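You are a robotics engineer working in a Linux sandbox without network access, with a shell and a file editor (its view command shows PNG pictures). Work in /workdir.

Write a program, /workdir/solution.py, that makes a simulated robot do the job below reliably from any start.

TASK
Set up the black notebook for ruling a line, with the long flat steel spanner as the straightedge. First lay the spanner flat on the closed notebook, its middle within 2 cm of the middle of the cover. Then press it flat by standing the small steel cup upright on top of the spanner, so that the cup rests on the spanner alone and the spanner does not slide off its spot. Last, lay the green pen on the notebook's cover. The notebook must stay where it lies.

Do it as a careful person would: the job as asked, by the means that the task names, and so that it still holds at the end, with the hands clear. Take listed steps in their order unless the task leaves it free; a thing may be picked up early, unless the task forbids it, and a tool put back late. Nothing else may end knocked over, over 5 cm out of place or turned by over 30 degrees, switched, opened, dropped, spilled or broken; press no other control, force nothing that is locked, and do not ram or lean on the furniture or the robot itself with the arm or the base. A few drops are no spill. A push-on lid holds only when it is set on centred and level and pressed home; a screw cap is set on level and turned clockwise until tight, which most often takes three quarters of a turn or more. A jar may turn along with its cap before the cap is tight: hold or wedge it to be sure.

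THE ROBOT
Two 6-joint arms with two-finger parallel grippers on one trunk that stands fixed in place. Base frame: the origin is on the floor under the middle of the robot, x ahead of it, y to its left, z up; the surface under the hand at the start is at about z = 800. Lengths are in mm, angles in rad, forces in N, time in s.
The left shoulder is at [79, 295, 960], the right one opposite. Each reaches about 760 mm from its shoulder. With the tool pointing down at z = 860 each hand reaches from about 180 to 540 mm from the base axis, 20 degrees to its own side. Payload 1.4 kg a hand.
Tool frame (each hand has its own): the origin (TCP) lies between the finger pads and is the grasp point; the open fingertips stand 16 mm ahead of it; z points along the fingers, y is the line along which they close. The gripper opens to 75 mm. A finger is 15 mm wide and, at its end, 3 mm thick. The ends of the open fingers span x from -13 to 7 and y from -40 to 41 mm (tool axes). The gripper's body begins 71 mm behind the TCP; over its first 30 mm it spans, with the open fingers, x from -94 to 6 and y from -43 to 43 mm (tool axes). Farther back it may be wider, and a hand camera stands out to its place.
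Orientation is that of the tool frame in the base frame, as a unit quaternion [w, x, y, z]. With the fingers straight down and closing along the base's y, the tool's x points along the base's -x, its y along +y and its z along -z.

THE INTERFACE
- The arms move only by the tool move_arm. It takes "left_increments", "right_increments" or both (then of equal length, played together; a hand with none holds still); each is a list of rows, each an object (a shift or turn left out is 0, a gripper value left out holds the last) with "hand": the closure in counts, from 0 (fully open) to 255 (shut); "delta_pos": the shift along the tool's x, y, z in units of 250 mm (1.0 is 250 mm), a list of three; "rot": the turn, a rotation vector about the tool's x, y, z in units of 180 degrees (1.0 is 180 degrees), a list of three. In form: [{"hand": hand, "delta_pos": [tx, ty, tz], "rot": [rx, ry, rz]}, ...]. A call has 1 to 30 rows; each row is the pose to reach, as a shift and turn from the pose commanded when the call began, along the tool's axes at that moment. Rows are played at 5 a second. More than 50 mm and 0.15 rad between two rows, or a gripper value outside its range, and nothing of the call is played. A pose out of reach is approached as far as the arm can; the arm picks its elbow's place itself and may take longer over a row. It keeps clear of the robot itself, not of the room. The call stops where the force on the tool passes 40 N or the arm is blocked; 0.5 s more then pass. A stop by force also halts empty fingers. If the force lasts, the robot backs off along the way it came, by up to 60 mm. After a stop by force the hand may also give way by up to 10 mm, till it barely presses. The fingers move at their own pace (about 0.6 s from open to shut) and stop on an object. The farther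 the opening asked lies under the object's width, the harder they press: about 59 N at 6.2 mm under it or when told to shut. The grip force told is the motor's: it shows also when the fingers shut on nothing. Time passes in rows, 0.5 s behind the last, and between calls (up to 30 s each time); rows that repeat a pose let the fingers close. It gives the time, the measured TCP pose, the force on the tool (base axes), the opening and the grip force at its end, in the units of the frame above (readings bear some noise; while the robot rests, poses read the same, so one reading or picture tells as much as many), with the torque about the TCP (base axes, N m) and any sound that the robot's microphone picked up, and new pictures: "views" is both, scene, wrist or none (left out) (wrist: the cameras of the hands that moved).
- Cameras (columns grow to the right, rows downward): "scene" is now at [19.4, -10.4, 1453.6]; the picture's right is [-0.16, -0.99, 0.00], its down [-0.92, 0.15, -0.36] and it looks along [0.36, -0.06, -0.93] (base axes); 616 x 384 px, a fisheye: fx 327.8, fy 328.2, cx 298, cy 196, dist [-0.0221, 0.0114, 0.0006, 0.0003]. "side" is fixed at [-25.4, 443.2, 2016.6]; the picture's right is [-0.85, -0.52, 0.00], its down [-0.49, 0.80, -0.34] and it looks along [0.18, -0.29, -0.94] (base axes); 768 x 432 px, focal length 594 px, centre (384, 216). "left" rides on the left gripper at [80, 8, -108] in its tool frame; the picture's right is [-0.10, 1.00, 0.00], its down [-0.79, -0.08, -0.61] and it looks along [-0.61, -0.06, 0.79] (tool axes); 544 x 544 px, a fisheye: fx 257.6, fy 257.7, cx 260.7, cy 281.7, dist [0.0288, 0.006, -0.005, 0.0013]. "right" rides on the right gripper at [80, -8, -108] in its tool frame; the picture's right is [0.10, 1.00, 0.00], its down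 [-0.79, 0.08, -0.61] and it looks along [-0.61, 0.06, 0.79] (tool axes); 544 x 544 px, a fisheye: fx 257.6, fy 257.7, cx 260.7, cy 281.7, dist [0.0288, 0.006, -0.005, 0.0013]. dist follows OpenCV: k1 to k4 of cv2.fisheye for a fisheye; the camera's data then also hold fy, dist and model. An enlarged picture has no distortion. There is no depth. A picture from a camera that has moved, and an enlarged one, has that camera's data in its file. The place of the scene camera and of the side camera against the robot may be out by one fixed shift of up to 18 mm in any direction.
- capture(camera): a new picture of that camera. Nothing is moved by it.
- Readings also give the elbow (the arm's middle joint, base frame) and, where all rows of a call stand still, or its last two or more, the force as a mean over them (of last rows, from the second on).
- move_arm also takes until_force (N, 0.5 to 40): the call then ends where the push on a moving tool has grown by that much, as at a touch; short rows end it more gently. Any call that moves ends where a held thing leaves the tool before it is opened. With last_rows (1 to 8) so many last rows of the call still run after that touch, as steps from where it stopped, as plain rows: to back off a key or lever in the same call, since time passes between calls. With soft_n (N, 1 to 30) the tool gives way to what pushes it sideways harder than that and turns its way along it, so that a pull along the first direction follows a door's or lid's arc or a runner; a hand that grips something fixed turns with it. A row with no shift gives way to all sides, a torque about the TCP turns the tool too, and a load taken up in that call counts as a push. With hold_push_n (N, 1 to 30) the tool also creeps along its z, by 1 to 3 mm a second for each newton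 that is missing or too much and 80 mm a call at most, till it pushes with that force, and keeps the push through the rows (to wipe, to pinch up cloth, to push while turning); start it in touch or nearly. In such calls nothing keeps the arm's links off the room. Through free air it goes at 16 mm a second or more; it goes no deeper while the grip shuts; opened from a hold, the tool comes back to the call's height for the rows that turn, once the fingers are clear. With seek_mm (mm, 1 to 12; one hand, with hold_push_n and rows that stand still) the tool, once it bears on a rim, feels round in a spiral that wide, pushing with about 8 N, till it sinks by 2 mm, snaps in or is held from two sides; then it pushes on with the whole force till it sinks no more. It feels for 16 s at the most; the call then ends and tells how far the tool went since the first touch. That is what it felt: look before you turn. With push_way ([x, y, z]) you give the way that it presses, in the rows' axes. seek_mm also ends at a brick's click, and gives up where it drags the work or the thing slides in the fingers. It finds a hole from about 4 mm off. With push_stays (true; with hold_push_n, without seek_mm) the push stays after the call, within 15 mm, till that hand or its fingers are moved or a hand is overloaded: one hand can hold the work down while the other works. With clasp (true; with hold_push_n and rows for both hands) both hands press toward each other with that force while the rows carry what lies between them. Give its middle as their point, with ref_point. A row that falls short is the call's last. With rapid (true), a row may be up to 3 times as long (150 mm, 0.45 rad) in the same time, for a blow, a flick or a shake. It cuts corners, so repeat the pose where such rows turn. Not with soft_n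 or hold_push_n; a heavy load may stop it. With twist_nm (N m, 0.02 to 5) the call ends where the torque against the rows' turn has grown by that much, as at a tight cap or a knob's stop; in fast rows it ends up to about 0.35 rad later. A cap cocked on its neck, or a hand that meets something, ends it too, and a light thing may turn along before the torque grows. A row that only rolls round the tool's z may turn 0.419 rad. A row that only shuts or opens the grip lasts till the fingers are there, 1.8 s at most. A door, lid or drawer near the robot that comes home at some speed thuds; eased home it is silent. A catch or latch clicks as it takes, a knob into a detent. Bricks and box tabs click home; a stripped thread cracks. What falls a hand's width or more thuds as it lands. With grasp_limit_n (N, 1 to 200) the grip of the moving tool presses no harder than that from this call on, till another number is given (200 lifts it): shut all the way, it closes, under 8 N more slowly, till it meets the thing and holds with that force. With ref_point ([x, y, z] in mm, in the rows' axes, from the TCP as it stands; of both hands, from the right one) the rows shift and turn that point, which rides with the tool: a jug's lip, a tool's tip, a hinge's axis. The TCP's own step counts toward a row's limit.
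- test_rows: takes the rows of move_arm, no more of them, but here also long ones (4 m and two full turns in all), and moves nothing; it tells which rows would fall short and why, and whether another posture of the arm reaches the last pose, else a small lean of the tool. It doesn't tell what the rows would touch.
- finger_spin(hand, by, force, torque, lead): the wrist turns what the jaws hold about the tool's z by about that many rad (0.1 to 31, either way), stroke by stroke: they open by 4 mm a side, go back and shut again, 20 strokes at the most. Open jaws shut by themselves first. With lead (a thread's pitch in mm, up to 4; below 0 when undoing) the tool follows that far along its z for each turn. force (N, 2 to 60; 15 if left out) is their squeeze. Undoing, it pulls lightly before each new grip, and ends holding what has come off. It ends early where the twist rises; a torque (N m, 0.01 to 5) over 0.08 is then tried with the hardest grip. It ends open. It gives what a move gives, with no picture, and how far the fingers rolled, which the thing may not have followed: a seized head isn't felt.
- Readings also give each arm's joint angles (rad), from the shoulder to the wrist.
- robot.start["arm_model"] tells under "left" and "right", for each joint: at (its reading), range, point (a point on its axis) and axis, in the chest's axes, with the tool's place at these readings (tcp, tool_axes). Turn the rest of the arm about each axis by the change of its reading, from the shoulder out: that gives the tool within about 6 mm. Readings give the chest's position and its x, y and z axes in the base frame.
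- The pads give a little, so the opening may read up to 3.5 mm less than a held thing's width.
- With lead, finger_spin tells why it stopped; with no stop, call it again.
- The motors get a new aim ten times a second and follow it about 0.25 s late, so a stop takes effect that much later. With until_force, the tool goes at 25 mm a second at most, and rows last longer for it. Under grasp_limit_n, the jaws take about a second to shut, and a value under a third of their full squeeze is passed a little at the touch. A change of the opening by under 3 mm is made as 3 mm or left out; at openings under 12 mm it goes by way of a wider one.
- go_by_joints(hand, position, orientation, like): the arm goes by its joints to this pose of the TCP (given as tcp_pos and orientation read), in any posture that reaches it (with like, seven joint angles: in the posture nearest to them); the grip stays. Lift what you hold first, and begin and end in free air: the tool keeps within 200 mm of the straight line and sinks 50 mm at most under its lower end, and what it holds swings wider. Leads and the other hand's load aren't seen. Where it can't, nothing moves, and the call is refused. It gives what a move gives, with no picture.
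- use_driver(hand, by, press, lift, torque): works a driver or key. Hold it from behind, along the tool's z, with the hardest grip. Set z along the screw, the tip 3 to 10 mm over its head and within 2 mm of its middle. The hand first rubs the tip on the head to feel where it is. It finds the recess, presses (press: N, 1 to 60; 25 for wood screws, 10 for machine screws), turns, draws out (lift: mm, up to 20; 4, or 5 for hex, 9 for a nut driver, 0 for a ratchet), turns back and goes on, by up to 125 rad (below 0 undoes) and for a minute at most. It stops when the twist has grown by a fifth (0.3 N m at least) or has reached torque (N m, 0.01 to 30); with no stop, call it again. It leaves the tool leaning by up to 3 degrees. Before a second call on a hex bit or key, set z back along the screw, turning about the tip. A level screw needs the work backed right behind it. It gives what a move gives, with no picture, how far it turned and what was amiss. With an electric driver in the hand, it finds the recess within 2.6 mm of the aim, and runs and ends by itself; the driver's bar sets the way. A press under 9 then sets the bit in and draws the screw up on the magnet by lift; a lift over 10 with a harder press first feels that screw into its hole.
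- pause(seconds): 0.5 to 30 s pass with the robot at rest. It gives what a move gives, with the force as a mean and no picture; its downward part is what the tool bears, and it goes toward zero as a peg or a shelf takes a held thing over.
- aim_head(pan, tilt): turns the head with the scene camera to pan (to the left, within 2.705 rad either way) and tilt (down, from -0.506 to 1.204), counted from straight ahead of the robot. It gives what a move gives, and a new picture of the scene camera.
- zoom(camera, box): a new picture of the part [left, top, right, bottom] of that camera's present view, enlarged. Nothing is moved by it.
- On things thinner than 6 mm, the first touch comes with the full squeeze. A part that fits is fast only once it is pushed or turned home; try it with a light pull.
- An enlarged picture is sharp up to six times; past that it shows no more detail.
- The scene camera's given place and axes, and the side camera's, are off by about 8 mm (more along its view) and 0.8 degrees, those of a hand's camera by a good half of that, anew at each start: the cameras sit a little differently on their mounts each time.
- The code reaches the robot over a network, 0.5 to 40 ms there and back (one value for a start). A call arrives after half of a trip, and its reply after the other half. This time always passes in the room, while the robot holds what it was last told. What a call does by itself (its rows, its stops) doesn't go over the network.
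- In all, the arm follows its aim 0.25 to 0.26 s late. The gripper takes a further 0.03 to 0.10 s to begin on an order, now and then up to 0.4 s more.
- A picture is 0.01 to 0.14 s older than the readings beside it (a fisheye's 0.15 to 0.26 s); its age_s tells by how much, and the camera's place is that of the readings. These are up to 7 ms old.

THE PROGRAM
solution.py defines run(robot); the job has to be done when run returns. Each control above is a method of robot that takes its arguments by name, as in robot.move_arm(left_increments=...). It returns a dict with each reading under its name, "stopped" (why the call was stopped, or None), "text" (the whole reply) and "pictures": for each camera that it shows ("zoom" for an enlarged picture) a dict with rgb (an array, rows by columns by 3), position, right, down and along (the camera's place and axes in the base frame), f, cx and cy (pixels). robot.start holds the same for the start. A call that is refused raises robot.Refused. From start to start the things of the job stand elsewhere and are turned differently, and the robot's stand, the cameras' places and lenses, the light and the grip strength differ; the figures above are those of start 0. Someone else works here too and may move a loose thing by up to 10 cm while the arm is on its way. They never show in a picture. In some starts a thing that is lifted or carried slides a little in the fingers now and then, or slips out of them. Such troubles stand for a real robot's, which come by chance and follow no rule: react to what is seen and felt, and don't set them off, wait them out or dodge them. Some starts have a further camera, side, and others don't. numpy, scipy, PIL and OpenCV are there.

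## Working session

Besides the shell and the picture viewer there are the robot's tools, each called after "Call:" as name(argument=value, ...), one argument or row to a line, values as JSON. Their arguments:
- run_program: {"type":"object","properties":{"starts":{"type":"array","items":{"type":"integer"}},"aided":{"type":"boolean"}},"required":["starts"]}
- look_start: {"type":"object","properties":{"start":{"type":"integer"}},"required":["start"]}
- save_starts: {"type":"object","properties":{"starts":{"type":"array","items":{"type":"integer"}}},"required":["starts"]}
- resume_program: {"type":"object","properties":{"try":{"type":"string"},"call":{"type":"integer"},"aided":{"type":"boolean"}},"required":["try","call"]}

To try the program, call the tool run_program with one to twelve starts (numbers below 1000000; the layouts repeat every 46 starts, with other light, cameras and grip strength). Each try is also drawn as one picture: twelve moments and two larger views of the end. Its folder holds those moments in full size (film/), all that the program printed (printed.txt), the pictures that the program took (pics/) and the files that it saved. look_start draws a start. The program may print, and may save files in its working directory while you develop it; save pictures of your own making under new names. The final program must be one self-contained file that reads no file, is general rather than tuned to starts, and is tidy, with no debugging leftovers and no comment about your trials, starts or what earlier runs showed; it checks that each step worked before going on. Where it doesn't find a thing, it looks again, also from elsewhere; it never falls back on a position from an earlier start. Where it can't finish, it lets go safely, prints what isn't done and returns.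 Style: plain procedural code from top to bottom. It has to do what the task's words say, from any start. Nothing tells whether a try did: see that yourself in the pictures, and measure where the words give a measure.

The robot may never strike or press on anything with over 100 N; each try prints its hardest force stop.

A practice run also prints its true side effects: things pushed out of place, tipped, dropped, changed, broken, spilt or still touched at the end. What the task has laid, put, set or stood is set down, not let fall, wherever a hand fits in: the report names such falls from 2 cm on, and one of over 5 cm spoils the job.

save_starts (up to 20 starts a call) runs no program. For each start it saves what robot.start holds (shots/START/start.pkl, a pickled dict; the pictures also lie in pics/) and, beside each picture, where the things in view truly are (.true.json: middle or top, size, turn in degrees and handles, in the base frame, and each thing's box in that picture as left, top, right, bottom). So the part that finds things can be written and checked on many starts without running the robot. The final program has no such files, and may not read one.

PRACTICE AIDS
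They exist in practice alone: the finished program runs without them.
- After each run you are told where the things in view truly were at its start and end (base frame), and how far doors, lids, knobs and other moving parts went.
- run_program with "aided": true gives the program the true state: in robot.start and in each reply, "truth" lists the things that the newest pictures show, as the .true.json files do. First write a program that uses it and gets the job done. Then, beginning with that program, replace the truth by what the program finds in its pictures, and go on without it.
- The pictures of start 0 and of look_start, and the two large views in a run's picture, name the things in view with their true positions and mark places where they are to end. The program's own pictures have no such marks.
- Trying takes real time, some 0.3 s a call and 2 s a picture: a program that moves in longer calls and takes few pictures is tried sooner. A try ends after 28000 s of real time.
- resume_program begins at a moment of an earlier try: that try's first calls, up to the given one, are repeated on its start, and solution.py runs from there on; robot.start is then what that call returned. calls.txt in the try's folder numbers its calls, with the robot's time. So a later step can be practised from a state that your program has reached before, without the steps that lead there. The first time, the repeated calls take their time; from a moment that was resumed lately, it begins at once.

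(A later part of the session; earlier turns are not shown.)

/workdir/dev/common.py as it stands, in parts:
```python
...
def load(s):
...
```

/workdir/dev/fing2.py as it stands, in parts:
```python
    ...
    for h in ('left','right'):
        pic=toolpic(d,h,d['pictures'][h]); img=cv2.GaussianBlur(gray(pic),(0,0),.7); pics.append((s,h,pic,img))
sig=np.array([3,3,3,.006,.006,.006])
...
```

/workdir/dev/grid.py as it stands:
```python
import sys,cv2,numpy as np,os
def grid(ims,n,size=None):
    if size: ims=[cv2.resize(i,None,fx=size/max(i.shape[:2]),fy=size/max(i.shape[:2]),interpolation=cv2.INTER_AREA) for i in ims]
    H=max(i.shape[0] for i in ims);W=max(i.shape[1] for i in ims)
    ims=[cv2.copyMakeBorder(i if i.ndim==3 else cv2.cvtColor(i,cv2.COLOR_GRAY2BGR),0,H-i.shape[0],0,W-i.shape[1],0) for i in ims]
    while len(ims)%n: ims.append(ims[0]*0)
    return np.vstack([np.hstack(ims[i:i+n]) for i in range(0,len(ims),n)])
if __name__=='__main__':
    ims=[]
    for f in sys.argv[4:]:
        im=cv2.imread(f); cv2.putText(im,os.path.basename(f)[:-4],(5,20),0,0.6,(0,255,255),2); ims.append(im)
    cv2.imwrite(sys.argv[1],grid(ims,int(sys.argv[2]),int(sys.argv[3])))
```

Call:
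run_program(
  starts=[2,8,12,21,28,32,39,44,5,17,25,35],
  aided=true,
)

```text
start 2: the program ran to its end; ended at 20 s after 13 calls; force stops 0; side effects: none; picture: runs/007_start2/film.png
truly, at the start (base frame, mm): spanner middle [377.0, -160.0, 804.0], turned 0.0 degrees; log book middle [342.0, -7.0, 806.0], turned -171.0 degrees; steel sample cup middle [479.0, -70.0, 820.0], turned -90.0 degrees; pen middle [389.0, -247.0, 805.0], turned -147.0 degrees; jar lid middle [584.0, 25.0, 859.0], turned -90.0 degrees; sponge middle [599.0, -150.0, 816.0]; jar lid middle [584.0, 110.0, 859.0], turned -90.0 degrees; cup drawer middle [387.0, 44.0, 662.0], slid to 0.0 (shut 0.0, open 400.0); limestone jar middle [584.0, 25.0, 831.0], turned -90.0 degrees; iron ore jar middle [584.0, 110.0, 831.0], turned -90.0 degrees; vial cap middle [570.0, 202.0, 865.0], turned -90.0 degrees; oven door middle [636.0, -371.0, 1144.0], turned to 0.0 degrees (shut 0.0, open 110.0); rejected sample vial middle [570.0, 202.0, 835.0], turned -90.0 degrees; vial cap middle [570.0, 244.0, 865.0], turned -90.0 degrees; dosed sample vial middle [570.0, 244.0, 835.0], turned -90.0 degrees; sample spoon middle [619.0, -65.0, 807.0], turned 0.0 degrees
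truly, at the end (base frame, mm): spanner middle [377.0, -160.0, 804.0], turned 0.0 degrees; log book middle [342.0, -7.0, 806.0], turned -171.0 degrees; steel sample cup middle [479.0, -70.0, 820.0], turned -90.0 degrees; pen middle [389.0, -247.0, 805.0], turned -147.0 degrees; sponge middle [599.0, -150.0, 816.0]; jar lid middle [584.0, 25.0, 859.0], turned -90.0 degrees; limestone jar middle [584.0, 25.0, 831.0], turned -90.0 degrees; sample spoon middle [619.0, -65.0, 807.0], turned 0.0 degrees; front mixer button middle [529.0, 474.0, 856.0], slid to -0.0 (shut 0.0, open 4.0); dose button middle [529.0, 522.0, 856.0], slid to -0.0 (shut 0.0, open 4.0); rear mixer button middle [529.0, 426.0, 856.0], slid to -0.0 (shut 0.0, open 4.0); grams dial middle [529.0, 578.0, 860.0], turned to 0.0 degrees (shut 0.0, open 100.0); cup drawer middle [387.0, 44.0, 662.0], slid to 0.0 (shut 0.0, open 400.0); jar lid middle [584.0, 110.0, 859.0], turned -90.0 degrees; doser dial middle [529.0, 642.0, 860.0], turned to 0.0 degrees (shut 0.0, open 135.0); iron ore jar middle [584.0, 110.0, 831.0], turned -90.0 degrees
truly, parts that move: cup drawer slides from 0 (shut) to 400 (open) mm: 0 at the start, 0 to 0 on the way, 0 at the end; oven door turns from 0 (shut) to 110 (open) degrees: 0 at the start, 0 to 0 on the way, 0 at the end; front mixer button slides from 0 (shut) to 4 (open) mm: -0 at the start, -0 to -0 on the way, -0 at the end; dose button slides from 0 (shut) to 4 (open) mm: -0 at the start, -0 to -0 on the way, -0 at the end; rear mixer button slides from 0 (shut) to 4 (open) mm: -0 at the start, -0 to -0 on the way, -0 at the end; grams dial turns from 0 (shut) to 100 (open) degrees: 0 at the start, 0 to 0 on the way, 0 at the end; doser dial turns from 0 (shut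) to 135 (open) degrees: 0 at the start, 0 to 0 on the way, 0 at the end; vial drawer slides from 0 (shut) to 400 (open) mm: 0 at the start, 0 to 0 on the way, 0 at the end

start 8: the program ran to its end; ended at 20 s after 13 calls; force stops 0; side effects: none; picture: runs/007_start8/film.png
truly, at the start (base frame, mm): spanner middle [425.0, -134.0, 804.0], turned 0.0 degrees; log book middle [399.0, 276.0, 806.0], turned 137.0 degrees; steel sample cup middle [481.0, -30.0, 820.0], turned 40.0 degrees; pen middle [487.0, -296.0, 805.0], turned -149.0 degrees; cup drawer middle [437.0, 94.0, 662.0], slid to 0.0 (shut 0.0, open 400.0); jar lid middle [626.0, 75.0, 859.0], turned -90.0 degrees; jar lid middle [626.0, 160.0, 859.0], turned -90.0 degrees; limestone jar middle [626.0, 75.0, 831.0], turned -90.0 degrees; sponge middle [641.0, -100.0, 816.0]; iron ore jar middle [626.0, 160.0, 831.0], turned -90.0 degrees; vial cap middle [612.0, 252.0, 865.0], turned -90.0 degrees; rejected sample vial middle [612.0, 252.0, 835.0], turned -90.0 degrees; vial cap middle [612.0, 294.0, 865.0], turned -90.0 degrees; dosed sample vial middle [612.0, 294.0, 835.0], turned -90.0 degrees
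truly, at the end (base frame, mm): spanner middle [425.0, -134.0, 804.0], turned 0.0 degrees; log book middle [399.0, 276.0, 806.0], turned 137.0 degrees; steel sample cup middle [481.0, -30.0, 820.0], turned 40.0 degrees; pen middle [487.0, -296.0, 805.0], turned -149.0 degrees; sponge middle [641.0, -100.0, 816.0]; jar lid middle [626.0, 75.0, 859.0], turned -90.0 degrees; limestone jar middle [626.0, 75.0, 831.0], turned -90.0 degrees; sample spoon middle [661.0, -15.0, 807.0], turned 0.0 degrees; cup drawer middle [437.0, 94.0, 662.0], slid to 0.0 (shut 0.0, open 400.0); rear mixer button middle [579.0, 476.0, 856.0], slid to -0.0 (shut 0.0, open 4.0); jar lid middle [626.0, 160.0, 859.0], turned -90.0 degrees; front mixer button middle [579.0, 524.0, 856.0], slid to -0.0 (shut 0.0, open 4.0); iron ore jar middle [626.0, 160.0, 831.0], turned -90.0 degrees; dose button middle [579.0, 572.0, 856.0], slid to -0.0 (shut 0.0, open 4.0); porcelain crucible middle [751.0, 50.0, 820.0], turned -90.0 degrees; grams dial middle [579.0, 628.0, 860.0], turned to 0.0 degrees (shut 0.0, open 100.0)
truly, parts that move: cup drawer slides from 0 (shut) to 400 (open) mm: 0 at the start, 0 to 0 on the way, 0 at the end; rear mixer button slides from 0 (shut) to 4 (open) mm: -0 at the start, -0 to -0 on the way, -0 at the end; front mixer button slides from 0 (shut) to 4 (open) mm: -0 at the start, -0 to -0 on the way, -0 at the end; dose button slides from 0 (shut) to 4 (open) mm: -0 at the start, -0 to -0 on the way, -0 at the end; grams dial turns from 0 (shut) to 100 (open) degrees: 0 at the start, 0 to 0 on the way, 0 at the end; vial drawer slides from 0 (shut) to 400 (open) mm: 0 at the start, 0 to 0 on the way, 0 at the end; doser dial turns from 0 (shut) to 135 (open) degrees: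 0 at the start, 0 to 0 on the way, 0 at the end; emergency stop button slides from 0 (shut) to 8 (open) mm: 0 at the start, 0 to 0 on the way, 0 at the end

start 12: the program ran to its end; ended at 20 s after 13 calls; force stops 0; side effects: none; picture: runs/007_start12/film.png
truly, at the start (base frame, mm): spanner middle [390.0, -162.0, 804.0], turned 0.0 degrees; log book middle [425.0, 211.0, 806.0], turned -22.0 degrees; steel sample cup middle [529.0, -91.0, 820.0], turned -109.0 degrees; pen middle [427.0, -358.0, 805.0], turned -45.0 degrees; cup drawer middle [487.0, 44.0, 662.0], slid to 0.0 (shut 0.0, open 400.0); jar lid middle [665.0, 25.0, 859.0], turned -90.0 degrees; sponge middle [680.0, -150.0, 816.0]; jar lid middle [665.0, 110.0, 859.0], turned -90.0 degrees; limestone jar middle [665.0, 25.0, 831.0], turned -90.0 degrees; iron ore jar middle [665.0, 110.0, 831.0], turned -90.0 degrees; vial cap middle [651.0, 202.0, 865.0], turned -90.0 degrees
truly, at the end (base frame, mm): spanner middle [390.0, -162.0, 804.0], turned 0.0 degrees; log book middle [425.0, 211.0, 806.0], turned -22.0 degrees; steel sample cup middle [529.0, -91.0, 820.0], turned -109.0 degrees; pen middle [427.0, -358.0, 805.0], turned -45.0 degrees; sponge middle [680.0, -150.0, 816.0]; jar lid middle [665.0, 25.0, 859.0], turned -90.0 degrees; cup drawer middle [487.0, 44.0, 662.0], slid to 0.0 (shut 0.0, open 400.0); limestone jar middle [665.0, 25.0, 831.0], turned -90.0 degrees; sample spoon middle [700.0, -65.0, 807.0], turned 0.0 degrees; jar lid middle [665.0, 110.0, 859.0], turned -90.0 degrees; iron ore jar middle [665.0, 110.0, 831.0], turned -90.0 degrees; porcelain crucible middle [790.0, 0.0, 820.0], turned -90.0 degrees; vial drawer middle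 [487.0, 546.0, 662.0], slid to 0.0 (shut 0.0, open 400.0)
truly, parts that move: cup drawer slides from 0 (shut) to 400 (open) mm: 0 at the start, 0 to 0 on the way, 0 at the end; front mixer button slides from 0 (shut) to 4 (open) mm: -0 at the start, -0 to -0 on the way, -0 at the end; dose button slides from 0 (shut) to 4 (open) mm: -0 at the start, -0 to -0 on the way, -0 at the end; rear mixer button slides from 0 (shut) to 4 (open) mm: -0 at the start, -0 to -0 on the way, -0 at the end; grams dial turns from 0 (shut) to 100 (open) degrees: 0 at the start, 0 to 0 on the way, 0 at the end; vial drawer slides from 0 (shut) to 400 (open) mm: 0 at the start, 0 to 0 on the way, 0 at the end; doser dial turns from 0 (shut) to 135 (open) degrees: 0 at the start, 0 to 0 on the way, 0 at the end; bench scale tare button slides from 0 (shut) to 2 (open) mm: -0 at the start, -0 to -0 on the way, -0 at the end

start 21: the program ran to its end; ended at 20 s after 13 calls; force stops 0; side effects: none; picture: runs/007_start21/film.png
truly, at the start (base frame, mm): spanner middle [491.0, -42.0, 804.0], turned 0.0 degrees; log book middle [483.0, 293.0, 806.0], turned -105.0 degrees; steel sample cup middle [513.0, 70.0, 820.0], turned -46.0 degrees; pen middle [525.0, -294.0, 805.0], turned -39.0 degrees; cup drawer middle [487.0, 144.0, 662.0], slid to 0.0 (shut 0.0, open 400.0); sponge middle [671.0, -50.0, 816.0]; jar lid middle [656.0, 125.0, 859.0], turned -90.0 degrees; limestone jar middle [656.0, 125.0, 831.0], turned -90.0 degrees; jar lid middle [656.0, 210.0, 859.0], turned -90.0 degrees; iron ore jar middle [656.0, 210.0, 831.0], turned -90.0 degrees
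truly, at the end (base frame, mm): spanner middle [491.0, -42.0, 804.0], turned 0.0 degrees; log book middle [483.0, 293.0, 806.0], turned -105.0 degrees; steel sample cup middle [513.0, 70.0, 820.0], turned -46.0 degrees; pen middle [525.0, -294.0, 805.0], turned -39.0 degrees; sponge middle [671.0, -50.0, 816.0]; jar lid middle [656.0, 125.0, 859.0], turned -90.0 degrees; limestone jar middle [656.0, 125.0, 831.0], turned -90.0 degrees; sample spoon middle [691.0, 35.0, 807.0], turned 0.0 degrees; jar lid middle [656.0, 210.0, 859.0], turned -90.0 degrees; iron ore jar middle [656.0, 210.0, 831.0], turned -90.0 degrees; cup drawer middle [487.0, 144.0, 662.0], slid to 0.0 (shut 0.0, open 400.0); porcelain crucible middle [781.0, 100.0, 820.0], turned -90.0 degrees; bench scale tare button middle [760.0, 195.0, 819.0], slid to -0.0 (shut 0.0, open 2.0); vial cap middle [642.0, 302.0, 865.0], turned -90.0 degrees; rejected sample vial middle [642.0, 302.0, 835.0], turned -90.0 degrees; oven door middle [736.0, -271.0, 1144.0], turned to 0.0 degrees (shut 0.0, open 110.0)
truly, parts that move: cup drawer slides from 0 (shut) to 400 (open) mm: 0 at the start, 0 to 0 on the way, 0 at the end; rear mixer button slides from 0 (shut) to 4 (open) mm: -0 at the start, -0 to -0 on the way, -0 at the end; front mixer button slides from 0 (shut) to 4 (open) mm: -0 at the start, -0 to -0 on the way, -0 at the end; dose button slides from 0 (shut) to 4 (open) mm: -0 at the start, -0 to -0 on the way, -0 at the end; vial drawer slides from 0 (shut) to 400 (open) mm: 0 at the start, 0 to 0 on the way, 0 at the end; bench scale tare button slides from 0 (shut) to 2 (open) mm: -0 at the start, -0 to -0 on the way, -0 at the end; grams dial turns from 0 (shut) to 100 (open) degrees: 0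 at the start, 0 to 0 on the way, 0 at the end; oven door turns from 0 (shut) to 110 (open) degrees: 0 at the start, 0 to 0 on the way, 0 at the end

start 28: the program ran to its end; ended at 20 s after 13 calls; force stops 0; side effects: none; picture: runs/007_start28/film.png
truly, at the start (base frame, mm): spanner middle [496.0, -173.0, 804.0], turned 0.0 degrees; log book middle [540.0, 113.0, 806.0], turned 9.0 degrees; steel sample cup middle [539.0, -82.0, 820.0], turned -61.0 degrees; pen middle [547.0, -363.0, 805.0], turned -140.0 degrees; cup drawer middle [487.0, 44.0, 662.0], slid to 0.0 (shut 0.0, open 400.0); jar lid middle [683.0, 25.0, 859.0], turned -90.0 degrees; sponge middle [698.0, -150.0, 816.0]; jar lid middle [683.0, 110.0, 859.0], turned -90.0 degrees; limestone jar middle [683.0, 25.0, 831.0], turned -90.0 degrees
truly, at the end (base frame, mm): spanner middle [496.0, -173.0, 804.0], turned 0.0 degrees; log book middle [540.0, 113.0, 806.0], turned 9.0 degrees; steel sample cup middle [539.0, -82.0, 820.0], turned -61.0 degrees; pen middle [547.0, -363.0, 805.0], turned -140.0 degrees; sponge middle [698.0, -150.0, 816.0]; jar lid middle [683.0, 25.0, 859.0], turned -90.0 degrees; limestone jar middle [683.0, 25.0, 831.0], turned -90.0 degrees; sample spoon middle [718.0, -65.0, 807.0], turned 0.0 degrees; cup drawer middle [487.0, 44.0, 662.0], slid to 0.0 (shut 0.0, open 400.0); jar lid middle [683.0, 110.0, 859.0], turned -90.0 degrees; iron ore jar middle [683.0, 110.0, 831.0], turned -90.0 degrees; porcelain crucible middle [808.0, 0.0, 820.0], turned -90.0 degrees; oven door middle [736.0, -371.0, 1144.0], turned to 0.0 degrees (shut 0.0, open 110.0); bench scale tare button middle [787.0, 95.0, 819.0], slid to -0.0 (shut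 0.0, open 2.0); vial cap middle [669.0, 202.0, 865.0], turned -90.0 degrees; rejected sample vial middle [669.0, 202.0, 835.0], turned -90.0 degrees
truly, parts that move: cup drawer slides from 0 (shut) to 400 (open) mm: 0 at the start, 0 to 0 on the way, 0 at the end; front mixer button slides from 0 (shut) to 4 (open) mm: -0 at the start, -0 to -0 on the way, -0 at the end; dose button slides from 0 (shut) to 4 (open) mm: -0 at the start, -0 to -0 on the way, -0 at the end; rear mixer button slides from 0 (shut) to 4 (open) mm: -0 at the start, -0 to -0 on the way, -0 at the end; grams dial turns from 0 (shut) to 100 (open) degrees: 0 at the start, 0 to 0 on the way, 0 at the end; vial drawer slides from 0 (shut) to 400 (open) mm: 0 at the start, 0 to 0 on the way, 0 at the end; doser dial turns from 0 (shut) to 135 (open) degrees: 0 at the start, 0 to 0 on the way, 0 at the end; bench scale tare button slides from 0 (shut) to 2 (open) mm: -0 at the start, -0 to -0 on the way, -0 at the end

start 32: the program ran to its end; ended at 21 s after 13 calls; force stops 0; side effects: none; picture: runs/007_start32/film.png
truly, at the start (base frame, mm): spanner middle [464.0, -74.0, 804.0], turned 0.0 degrees; log book middle [466.0, 145.0, 806.0], turned -25.0 degrees; steel sample cup middle [561.0, -20.0, 820.0], turned -90.0 degrees; pen middle [383.0, -234.0, 805.0], turned 116.0 degrees; cup drawer middle [487.0, 94.0, 662.0], slid to 0.0 (shut 0.0, open 400.0); sponge middle [681.0, -100.0, 816.0]; jar lid middle [666.0, 75.0, 859.0], turned -90.0 degrees; jar lid middle [666.0, 160.0, 859.0], turned -90.0 degrees; limestone jar middle [666.0, 75.0, 831.0], turned -90.0 degrees; vial cap middle [652.0, 252.0, 865.0], turned -90.0 degrees; iron ore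 jar middle [666.0, 160.0, 831.0], turned -90.0 degrees
truly, at the end (base frame, mm): spanner middle [464.0, -74.0, 804.0], turned 0.0 degrees; log book middle [466.0, 145.0, 806.0], turned -25.0 degrees; steel sample cup middle [561.0, -20.0, 820.0], turned -90.0 degrees; pen middle [383.0, -234.0, 805.0], turned 116.0 degrees; sponge middle [681.0, -100.0, 816.0]; jar lid middle [666.0, 75.0, 859.0], turned -90.0 degrees; limestone jar middle [666.0, 75.0, 831.0], turned -90.0 degrees; sample spoon middle [701.0, -15.0, 807.0], turned 0.0 degrees; cup drawer middle [487.0, 94.0, 662.0], slid to 0.0 (shut 0.0, open 400.0); jar lid middle [666.0, 160.0, 859.0], turned -90.0 degrees; iron ore jar middle [666.0, 160.0, 831.0], turned -90.0 degrees; porcelain crucible middle [791.0, 50.0, 820.0], turned -90.0 degrees; vial cap middle [652.0, 252.0, 865.0], turned -90.0 degrees; rejected sample vial middle [652.0, 252.0, 835.0], turned -90.0 degrees; bench scale tare button middle [770.0, 145.0, 819.0], slid to -0.0 (shut 0.0, open 2.0); rear mixer button middle [629.0, 476.0, 856.0], slid to -0.0 (shut 0.0, open 4.0)
truly, parts that move: cup drawer slides from 0 (shut) to 400 (open) mm: 0 at the start, 0 to 0 on the way, 0 at the end; rear mixer button slides from 0 (shut) to 4 (open) mm: -0 at the start, -0 to -0 on the way, -0 at the end; front mixer button slides from 0 (shut) to 4 (open) mm: -0 at the start, -0 to -0 on the way, -0 at the end; dose button slides from 0 (shut) to 4 (open) mm: -0 at the start, -0 to -0 on the way, -0 at the end; vial drawer slides from 0 (shut) to 400 (open) mm: 0 at the start, 0 to 0 on the way, 0 at the end; grams dial turns from 0 (shut) to 100 (open) degrees: 0 at the start, 0 to 0 on the way, 0 at the end; bench scale tare button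 slides from 0 (shut) to 2 (open) mm: -0 at the start, -0 to -0 on the way, -0 at the end; oven door turns from 0 (shut) to 110 (open) degrees: 0 at the start, 0 to 0 on the way, 0 at the end

start 39: the program ran to its end; ended at 20 s after 13 calls; force stops 0; side effects: none; picture: runs/007_start39/film.png
truly, at the start (base frame, mm): spanner middle [520.0, -94.0, 804.0], turned 0.0 degrees; log book middle [465.0, 179.0, 806.0], turned 92.0 degrees; steel sample cup middle [553.0, 14.0, 820.0], turned -146.0 degrees; pen middle [492.0, -248.0, 805.0], turned 107.0 degrees; cup drawer middle [487.0, 94.0, 662.0], slid to 0.0 (shut 0.0, open 400.0); jar lid middle [669.0, 160.0, 859.0], turned -90.0 degrees; jar lid middle [669.0, 75.0, 859.0], turned -90.0 degrees; vial cap middle [655.0, 252.0, 865.0], turned -90.0 degrees; iron ore jar middle [669.0, 160.0, 831.0], turned -90.0 degrees; limestone jar middle [669.0, 75.0, 831.0], turned -90.0 degrees; rejected sample vial middle [655.0, 252.0, 835.0], turned -90.0 degrees; vial cap middle [655.0, 294.0, 865.0], turned -90.0 degrees; dosed sample vial middle [655.0, 294.0, 835.0], turned -90.0 degrees; vial cap middle [655.0, 336.0, 865.0], turned -90.0 degrees; sample vial middle [655.0, 336.0, 835.0], turned -90.0 degrees; vial cap middle [655.0, 378.0, 865.0], turned -90.0 degrees
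truly, at the end (base frame, mm): spanner middle [520.0, -94.0, 804.0], turned 0.0 degrees; log book middle [465.0, 179.0, 806.0], turned 92.0 degrees; steel sample cup middle [553.0, 14.0, 820.0], turned -146.0 degrees; pen middle [492.0, -248.0, 805.0], turned 107.0 degrees; sponge middle [684.0, -100.0, 816.0]; jar lid middle [669.0, 75.0, 859.0], turned -90.0 degrees; limestone jar middle [669.0, 75.0, 831.0], turned -90.0 degrees; sample spoon middle [704.0, -15.0, 807.0], turned 0.0 degrees; jar lid middle [669.0, 160.0, 859.0], turned -90.0 degrees; iron ore jar middle [669.0, 160.0, 831.0], turned -90.0 degrees; cup drawer middle [487.0, 94.0, 662.0], slid to 0.0 (shut 0.0, open 400.0); porcelain crucible middle [794.0, 50.0, 820.0], turned -90.0 degrees; bench scale tare button middle [773.0, 145.0, 819.0], slid to -0.0 (shut 0.0, open 2.0); vial cap middle [655.0, 252.0, 865.0], turned -90.0 degrees; rejected sample vial middle [655.0, 252.0, 835.0], turned -90.0 degrees; oven door middle [736.0, -321.0, 1144.0], turned to 0.0 degrees (shut 0.0, open 110.0)
truly, parts that move: cup drawer slides from 0 (shut) to 400 (open) mm: 0 at the start, 0 to 0 on the way, 0 at the end; rear mixer button slides from 0 (shut) to 4 (open) mm: -0 at the start, -0 to -0 on the way, -0 at the end; front mixer button slides from 0 (shut) to 4 (open) mm: -0 at the start, -0 to -0 on the way, -0 at the end; dose button slides from 0 (shut) to 4 (open) mm: -0 at the start, -0 to -0 on the way, -0 at the end; vial drawer slides from 0 (shut) to 400 (open) mm: 0 at the start, 0 to 0 on the way, 0 at the end; grams dial turns from 0 (shut) to 100 (open) degrees: 0 at the start, 0 to 0 on the way, 0 at the end; bench scale tare button slides from 0 (shut) to 2 (open) mm: -0 at the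 start, -0 to -0 on the way, -0 at the end; oven door turns from 0 (shut) to 110 (open) degrees: 0 at the start, 0 to 0 on the way, 0 at the end

start 44: the program ran to its end; ended at 20 s after 13 calls; force stops 0; side effects: none; picture: runs/007_start44/film.png
truly, at the start (base frame, mm): spanner middle [513.0, -135.0, 804.0], turned 0.0 degrees; log book middle [489.0, 195.0, 806.0], turned 162.0 degrees; steel sample cup middle [570.0, -17.0, 820.0], turned -101.0 degrees; pen middle [467.0, -257.0, 805.0], turned 150.0 degrees; vial cap middle [644.0, 202.0, 865.0], turned -90.0 degrees; jar lid middle [658.0, 110.0, 859.0], turned -90.0 degrees; vial cap middle [644.0, 244.0, 865.0], turned -90.0 degrees; rejected sample vial middle [644.0, 202.0, 835.0], turned -90.0 degrees; jar lid middle [658.0, 25.0, 859.0], turned -90.0 degrees; iron ore jar middle [658.0, 110.0, 831.0], turned -90.0 degrees; cup drawer middle [487.0, 44.0, 662.0], slid to 0.0 (shut 0.0, open 400.0); dosed sample vial middle [644.0, 244.0, 835.0], turned -90.0 degrees; vial cap middle [644.0, 286.0, 865.0], turned -90.0 degrees; limestone jar middle [658.0, 25.0, 831.0], turned -90.0 degrees; sponge middle [673.0, -150.0, 816.0]; sample vial middle [644.0, 286.0, 835.0], turned -90.0 degrees
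truly, at the end (base frame, mm): spanner middle [513.0, -135.0, 804.0], turned 0.0 degrees; log book middle [489.0, 195.0, 806.0], turned 162.0 degrees; steel sample cup middle [570.0, -17.0, 820.0], turned -101.0 degrees; pen middle [467.0, -257.0, 805.0], turned 150.0 degrees; sponge middle [673.0, -150.0, 816.0]; jar lid middle [658.0, 25.0, 859.0], turned -90.0 degrees; limestone jar middle [658.0, 25.0, 831.0], turned -90.0 degrees; sample spoon middle [693.0, -65.0, 807.0], turned 0.0 degrees; jar lid middle [658.0, 110.0, 859.0], turned -90.0 degrees; iron ore jar middle [658.0, 110.0, 831.0], turned -90.0 degrees; cup drawer middle [487.0, 44.0, 662.0], slid to 0.0 (shut 0.0, open 400.0); porcelain crucible middle [783.0, 0.0, 820.0], turned -90.0 degrees; bench scale tare button middle [762.0, 95.0, 819.0], slid to -0.0 (shut 0.0, open 2.0); vial cap middle [644.0, 202.0, 865.0], turned -90.0 degrees; rejected sample vial middle [644.0, 202.0, 835.0], turned -90.0 degrees; porcelain crucible middle [858.0, 0.0, 820.0], turned -90.0 degrees
truly, parts that move: cup drawer slides from 0 (shut) to 400 (open) mm: 0 at the start, 0 to 0 on the way, 0 at the end; front mixer button slides from 0 (shut) to 4 (open) mm: -0 at the start, -0 to -0 on the way, -0 at the end; rear mixer button slides from 0 (shut) to 4 (open) mm: -0 at the start, -0 to -0 on the way, -0 at the end; dose button slides from 0 (shut) to 4 (open) mm: -0 at the start, -0 to -0 on the way, -0 at the end; grams dial turns from 0 (shut) to 100 (open) degrees: 0 at the start, 0 to 0 on the way, 0 at the end; vial drawer slides from 0 (shut) to 400 (open) mm: 0 at the start, 0 to 0 on the way, 0 at the end; doser dial turns from 0 (shut) to 135 (open) degrees: 0 at the start, 0 to 0 on the way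, 0 at the end; bench scale tare button slides from 0 (shut) to 2 (open) mm: -0 at the start, -0 to -0 on the way, -0 at the end

start 5: the program ran to its end; ended at 19 s after 13 calls; force stops 0; side effects: none; picture: runs/007_start5/film.png
truly, at the start (base frame, mm): spanner middle [358.0, -31.0, 804.0], turned 0.0 degrees; log book middle [332.0, 253.0, 806.0], turned 10.0 degrees; steel sample cup middle [427.0, 25.0, 820.0], turned 2.0 degrees; pen middle [342.0, -202.0, 805.0], turned 144.0 degrees; jar lid middle [543.0, 125.0, 859.0], turned -90.0 degrees; jar lid middle [543.0, 210.0, 859.0], turned -90.0 degrees; limestone jar middle [543.0, 125.0, 831.0], turned -90.0 degrees; iron ore jar middle [543.0, 210.0, 831.0], turned -90.0 degrees; vial cap middle [529.0, 302.0, 865.0], turned -90.0 degrees; rejected sample vial middle [529.0, 302.0, 835.0], turned -90.0 degrees; vial cap middle [529.0, 344.0, 865.0], turned -90.0 degrees; dosed sample vial middle [529.0, 344.0, 835.0], turned -90.0 degrees; sponge middle [558.0, -50.0, 816.0]; cup drawer middle [437.0, 144.0, 662.0], slid to 0.0 (shut 0.0, open 400.0); vial cap middle [529.0, 386.0, 865.0], turned -90.0 degrees; sample spoon middle [578.0, 35.0, 807.0], turned 0.0 degrees
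truly, at the end (base frame, mm): spanner middle [358.0, -31.0, 804.0], turned 0.0 degrees; log book middle [332.0, 253.0, 806.0], turned 10.0 degrees; steel sample cup middle [427.0, 25.0, 820.0], turned 2.0 degrees; pen middle [342.0, -202.0, 805.0], turned 144.0 degrees; sponge middle [558.0, -50.0, 816.0]; jar lid middle [543.0, 125.0, 859.0], turned -90.0 degrees; limestone jar middle [543.0, 125.0, 831.0], turned -90.0 degrees; sample spoon middle [578.0, 35.0, 807.0], turned 0.0 degrees; vial cap middle [529.0, 428.0, 865.0], turned -90.0 degrees; jar lid middle [543.0, 210.0, 859.0], turned -90.0 degrees; vial cap middle [529.0, 386.0, 865.0], turned -90.0 degrees; iron ore jar middle [543.0, 210.0, 831.0], turned -90.0 degrees; cup drawer middle [437.0, 144.0, 662.0], slid to 0.0 (shut 0.0, open 400.0); sample vial middle [529.0, 428.0, 835.0], turned -90.0 degrees; vial cap middle [529.0, 344.0, 865.0], turned -90.0 degrees; sample vial middle [529.0, 386.0, 835.0], turned -90.0 degrees
truly, parts that move: cup drawer slides from 0 (shut) to 400 (open) mm: 0 at the start, 0 to 0 on the way, 0 at the end; rear mixer button slides from 0 (shut) to 4 (open) mm: -0 at the start, -0 to -0 on the way, -0 at the end; bench scale tare button slides from 0 (shut) to 2 (open) mm: -0 at the start, -0 to -0 on the way, -0 at the end

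start 17: the program ran to its end; ended at 21 s after 13 calls; force stops 0; side effects: none; picture: runs/007_start17/film.png
truly, at the start (base frame, mm): spanner middle [358.0, -98.0, 804.0], turned 0.0 degrees; log book middle [399.0, 307.0, 806.0], turned 15.0 degrees; steel sample cup middle [516.0, 20.0, 820.0], turned -104.0 degrees; pen middle [484.0, -184.0, 805.0], turned -97.0 degrees; cup drawer middle [437.0, 144.0, 662.0], slid to 0.0 (shut 0.0, open 400.0); jar lid middle [644.0, 125.0, 859.0], turned -90.0 degrees; jar lid middle [644.0, 210.0, 859.0], turned -90.0 degrees; limestone jar middle [644.0, 125.0, 831.0], turned -90.0 degrees; iron ore jar middle [644.0, 210.0, 831.0], turned -90.0 degrees; vial cap middle [630.0, 302.0, 865.0], turned -90.0 degrees; sponge middle [658.0, -50.0, 816.0]; rejected sample vial middle [630.0, 302.0, 835.0], turned -90.0 degrees; vial cap middle [630.0, 344.0, 865.0], turned -90.0 degrees; dosed sample vial middle [630.0, 344.0, 835.0], turned -90.0 degrees; oven door middle [686.0, -271.0, 1144.0], turned to 0.0 degrees (shut 0.0, open 110.0); vial cap middle [630.0, 386.0, 865.0], turned -90.0 degrees
truly, at the end (base frame, mm): spanner middle [358.0, -98.0, 804.0], turned 0.0 degrees; log book middle [399.0, 307.0, 806.0], turned 15.0 degrees; steel sample cup middle [516.0, 20.0, 820.0], turned -104.0 degrees; pen middle [484.0, -184.0, 805.0], turned -97.0 degrees; sponge middle [658.0, -50.0, 816.0]; cup drawer middle [437.0, 144.0, 662.0], slid to 0.0 (shut 0.0, open 400.0); rear mixer button middle [579.0, 526.0, 856.0], slid to -0.0 (shut 0.0, open 4.0); jar lid middle [644.0, 125.0, 859.0], turned -90.0 degrees; front mixer button middle [579.0, 574.0, 856.0], slid to -0.0 (shut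 0.0, open 4.0); limestone jar middle [644.0, 125.0, 831.0], turned -90.0 degrees; sample spoon middle [679.0, 35.0, 807.0], turned 0.0 degrees; dose button middle [579.0, 622.0, 856.0], slid to -0.0 (shut 0.0, open 4.0); vial cap middle [630.0, 428.0, 865.0], turned -90.0 degrees; grams dial middle [579.0, 678.0, 860.0], turned to 0.0 degrees (shut 0.0, open 100.0); vial cap middle [630.0, 386.0, 865.0], turned -90.0 degrees; sample vial middle [630.0, 428.0, 835.0], turned -90.0 degrees
truly, parts that move: cup drawer slides from 0 (shut) to 400 (open) mm: 0 at the start, 0 to 0 on the way, 0 at the end; oven door turns from 0 (shut) to 110 (open) degrees: 0 at the start, 0 to 0 on the way, 0 at the end; rear mixer button slides from 0 (shut) to 4 (open) mm: -0 at the start, -0 to -0 on the way, -0 at the end; front mixer button slides from 0 (shut) to 4 (open) mm: -0 at the start, -0 to -0 on the way, -0 at the end; dose button slides from 0 (shut) to 4 (open) mm: -0 at the start, -0 to -0 on the way, -0 at the end; grams dial turns from 0 (shut) to 100 (open) degrees: 0 at the start, 0 to 0 on the way, 0 at the end; vial drawer slides from 0 (shut) to 400 (open) mm: 0 at the start, 0 to 0 on the way, 0 at the end; emergency stop button slides from 0 (shut) to 8 (open) mm: 0 at the start, 0 to 0 on the way, 0 at the end

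start 25: the program ran to its end; ended at 18 s after 13 calls; force stops 0; side effects: none; picture: runs/007_start25/film.png
truly, at the start (base frame, mm): spanner middle [344.0, -51.0, 804.0], turned 0.0 degrees; log book middle [376.0, 307.0, 806.0], turned -165.0 degrees; steel sample cup middle [426.0, 31.0, 820.0], turned 93.0 degrees; pen middle [480.0, -252.0, 805.0], turned 101.0 degrees; jar lid middle [565.0, 194.0, 859.0], turned -90.0 degrees; jar lid middle [565.0, 109.0, 859.0], turned -90.0 degrees; vial cap middle [551.0, 286.0, 865.0], turned -90.0 degrees; iron ore jar middle [565.0, 194.0, 831.0], turned -90.0 degrees; limestone jar middle [565.0, 109.0, 831.0], turned -90.0 degrees; rejected sample vial middle [551.0, 286.0, 835.0], turned -90.0 degrees; vial cap middle [551.0, 328.0, 865.0], turned -90.0 degrees; dosed sample vial middle [551.0, 328.0, 835.0], turned -90.0 degrees; vial cap middle [551.0, 370.0, 865.0], turned -90.0 degrees; cup drawer middle [437.0, 94.0, 662.0], slid to 0.0 (shut 0.0, open 400.0); sample vial middle [551.0, 370.0, 835.0], turned -90.0 degrees; small vial rack middle [572.0, 349.0, 821.0], turned -90.0 degrees
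truly, at the end (base frame, mm): spanner middle [344.0, -51.0, 804.0], turned 0.0 degrees; log book middle [376.0, 307.0, 806.0], turned -165.0 degrees; steel sample cup middle [426.0, 31.0, 820.0], turned 93.0 degrees; pen middle [480.0, -252.0, 805.0], turned 101.0 degrees; sponge middle [580.0, -66.0, 816.0]; jar lid middle [565.0, 109.0, 859.0], turned -90.0 degrees; limestone jar middle [565.0, 109.0, 831.0], turned -90.0 degrees; sample spoon middle [600.0, 19.0, 807.0], turned 0.0 degrees; cup drawer middle [437.0, 94.0, 662.0], slid to 0.0 (shut 0.0, open 400.0); vial cap middle [551.0, 412.0, 865.0], turned -90.0 degrees; jar lid middle [565.0, 194.0, 859.0], turned -90.0 degrees; vial cap middle [551.0, 370.0, 865.0], turned -90.0 degrees; iron ore jar middle [565.0, 194.0, 831.0], turned -90.0 degrees; sample vial middle [551.0, 412.0, 835.0], turned -90.0 degrees; rear mixer button middle [579.0, 476.0, 856.0], slid to -0.0 (shut 0.0, open 4.0); front mixer button middle [579.0, 524.0, 856.0], slid to -0.0 (shut 0.0, open 4.0)
truly, parts that move: cup drawer slides from 0 (shut) to 400 (open) mm: 0 at the start, 0 to 0 on the way, 0 at the end; rear mixer button slides from 0 (shut) to 4 (open) mm: -0 at the start, -0 to -0 on the way, -0 at the end; front mixer button slides from 0 (shut) to 4 (open) mm: -0 at the start, -0 to -0 on the way, -0 at the end; dose button slides from 0 (shut) to 4 (open) mm: -0 at the start, -0 to -0 on the way, -0 at the end; grams dial turns from 0 (shut) to 100 (open) degrees: 0 at the start, 0 to 0 on the way, 0 at the end; bench scale tare button slides from 0 (shut) to 2 (open) mm: -0 at the start, -0 to -0 on the way, -0 at the end; oven door turns from 0 (shut) to 110 (open) degrees: 0 at the start, 0 to 0 on the way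, 0 at the end; oven switch turns from 0 (shut) to 60 (open) degrees: 0 at the start, 0 to 0 on the way, 0 at the end

start 35: the program ran to its end; ended at 20 s after 13 calls; force stops 0; side effects: none; picture: runs/007_start35/film.png
truly, at the start (base frame, mm): spanner middle [376.0, -75.0, 804.0], turned 0.0 degrees; log book middle [351.0, 196.0, 806.0], turned -151.0 degrees; steel sample cup middle [440.0, -1.0, 820.0], turned -127.0 degrees; pen middle [336.0, -177.0, 805.0], turned 47.0 degrees; sponge middle [619.0, -100.0, 816.0]; jar lid middle [604.0, 75.0, 859.0], turned -90.0 degrees; cup drawer middle [437.0, 94.0, 662.0], slid to 0.0 (shut 0.0, open 400.0); jar lid middle [604.0, 160.0, 859.0], turned -90.0 degrees; limestone jar middle [604.0, 75.0, 831.0], turned -90.0 degrees; iron ore jar middle [604.0, 160.0, 831.0], turned -90.0 degrees; vial cap middle [590.0, 252.0, 865.0], turned -90.0 degrees; rejected sample vial middle [590.0, 252.0, 835.0], turned -90.0 degrees; vial cap middle [590.0, 294.0, 865.0], turned -90.0 degrees; sample spoon middle [639.0, -15.0, 807.0], turned 0.0 degrees; dosed sample vial middle [590.0, 294.0, 835.0], turned -90.0 degrees; vial cap middle [590.0, 336.0, 865.0], turned -90.0 degrees
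truly, at the end (base frame, mm): spanner middle [376.0, -75.0, 804.0], turned 0.0 degrees; log book middle [351.0, 196.0, 806.0], turned -151.0 degrees; steel sample cup middle [440.0, -1.0, 820.0], turned -127.0 degrees; pen middle [336.0, -177.0, 805.0], turned 47.0 degrees; sponge middle [619.0, -100.0, 816.0]; jar lid middle [604.0, 75.0, 859.0], turned -90.0 degrees; limestone jar middle [604.0, 75.0, 831.0], turned -90.0 degrees; cup drawer middle [437.0, 94.0, 662.0], slid to 0.0 (shut 0.0, open 400.0); sample spoon middle [639.0, -15.0, 807.0], turned 0.0 degrees; jar lid middle [604.0, 160.0, 859.0], turned -90.0 degrees; iron ore jar middle [604.0, 160.0, 831.0], turned -90.0 degrees; rear mixer button middle [579.0, 476.0, 856.0], slid to -0.0 (shut 0.0, open 4.0); front mixer button middle [579.0, 524.0, 856.0], slid to -0.0 (shut 0.0, open 4.0); dose button middle [579.0, 572.0, 856.0], slid to -0.0 (shut 0.0, open 4.0); vial cap middle [590.0, 378.0, 865.0], turned -90.0 degrees; grams dial middle [579.0, 628.0, 860.0], turned to 0.0 degrees (shut 0.0, open 100.0)
truly, parts that move: cup drawer slides from 0 (shut) to 400 (open) mm: 0 at the start, 0 to 0 on the way, 0 at the end; rear mixer button slides from 0 (shut) to 4 (open) mm: -0 at the start, -0 to -0 on the way, -0 at the end; front mixer button slides from 0 (shut) to 4 (open) mm: -0 at the start, -0 to -0 on the way, -0 at the end; dose button slides from 0 (shut) to 4 (open) mm: -0 at the start, -0 to -0 on the way, -0 at the end; grams dial turns from 0 (shut) to 100 (open) degrees: 0 at the start, 0 to 0 on the way, 0 at the end; vial drawer slides from 0 (shut) to 400 (open) mm: 0 at the start, 0 to 0 on the way, 0 at the end; doser dial turns from 0 (shut) to 135 (open) degrees: 0 at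 the start, 0 to 0 on the way, 0 at the end; bench scale tare button slides from 0 (shut) to 2 (open) mm: -0 at the start, -0 to -0 on the way, -0 at the end
```

```bash
cd /workdir/dev; python - <<'EOF'
import pickle,cv2,glob
from grid import grid
ims=[]
for f in sorted(glob.glob('../runs/007_*/log.pkl')):
    L=pickle.load(open(f,'rb'))
    im=L[4]['pictures']['zoom']['rgb'][:,:,::-1].copy(); cv2.putText(im,f.split('/')[2][4:],(5,20),0,.6,(0,255,255),2); ims.append(im)
print(im.shape)
cv2.imwrite('g.png',grid(ims,3))
EOF
```

```text
(616, 616, 3)
```

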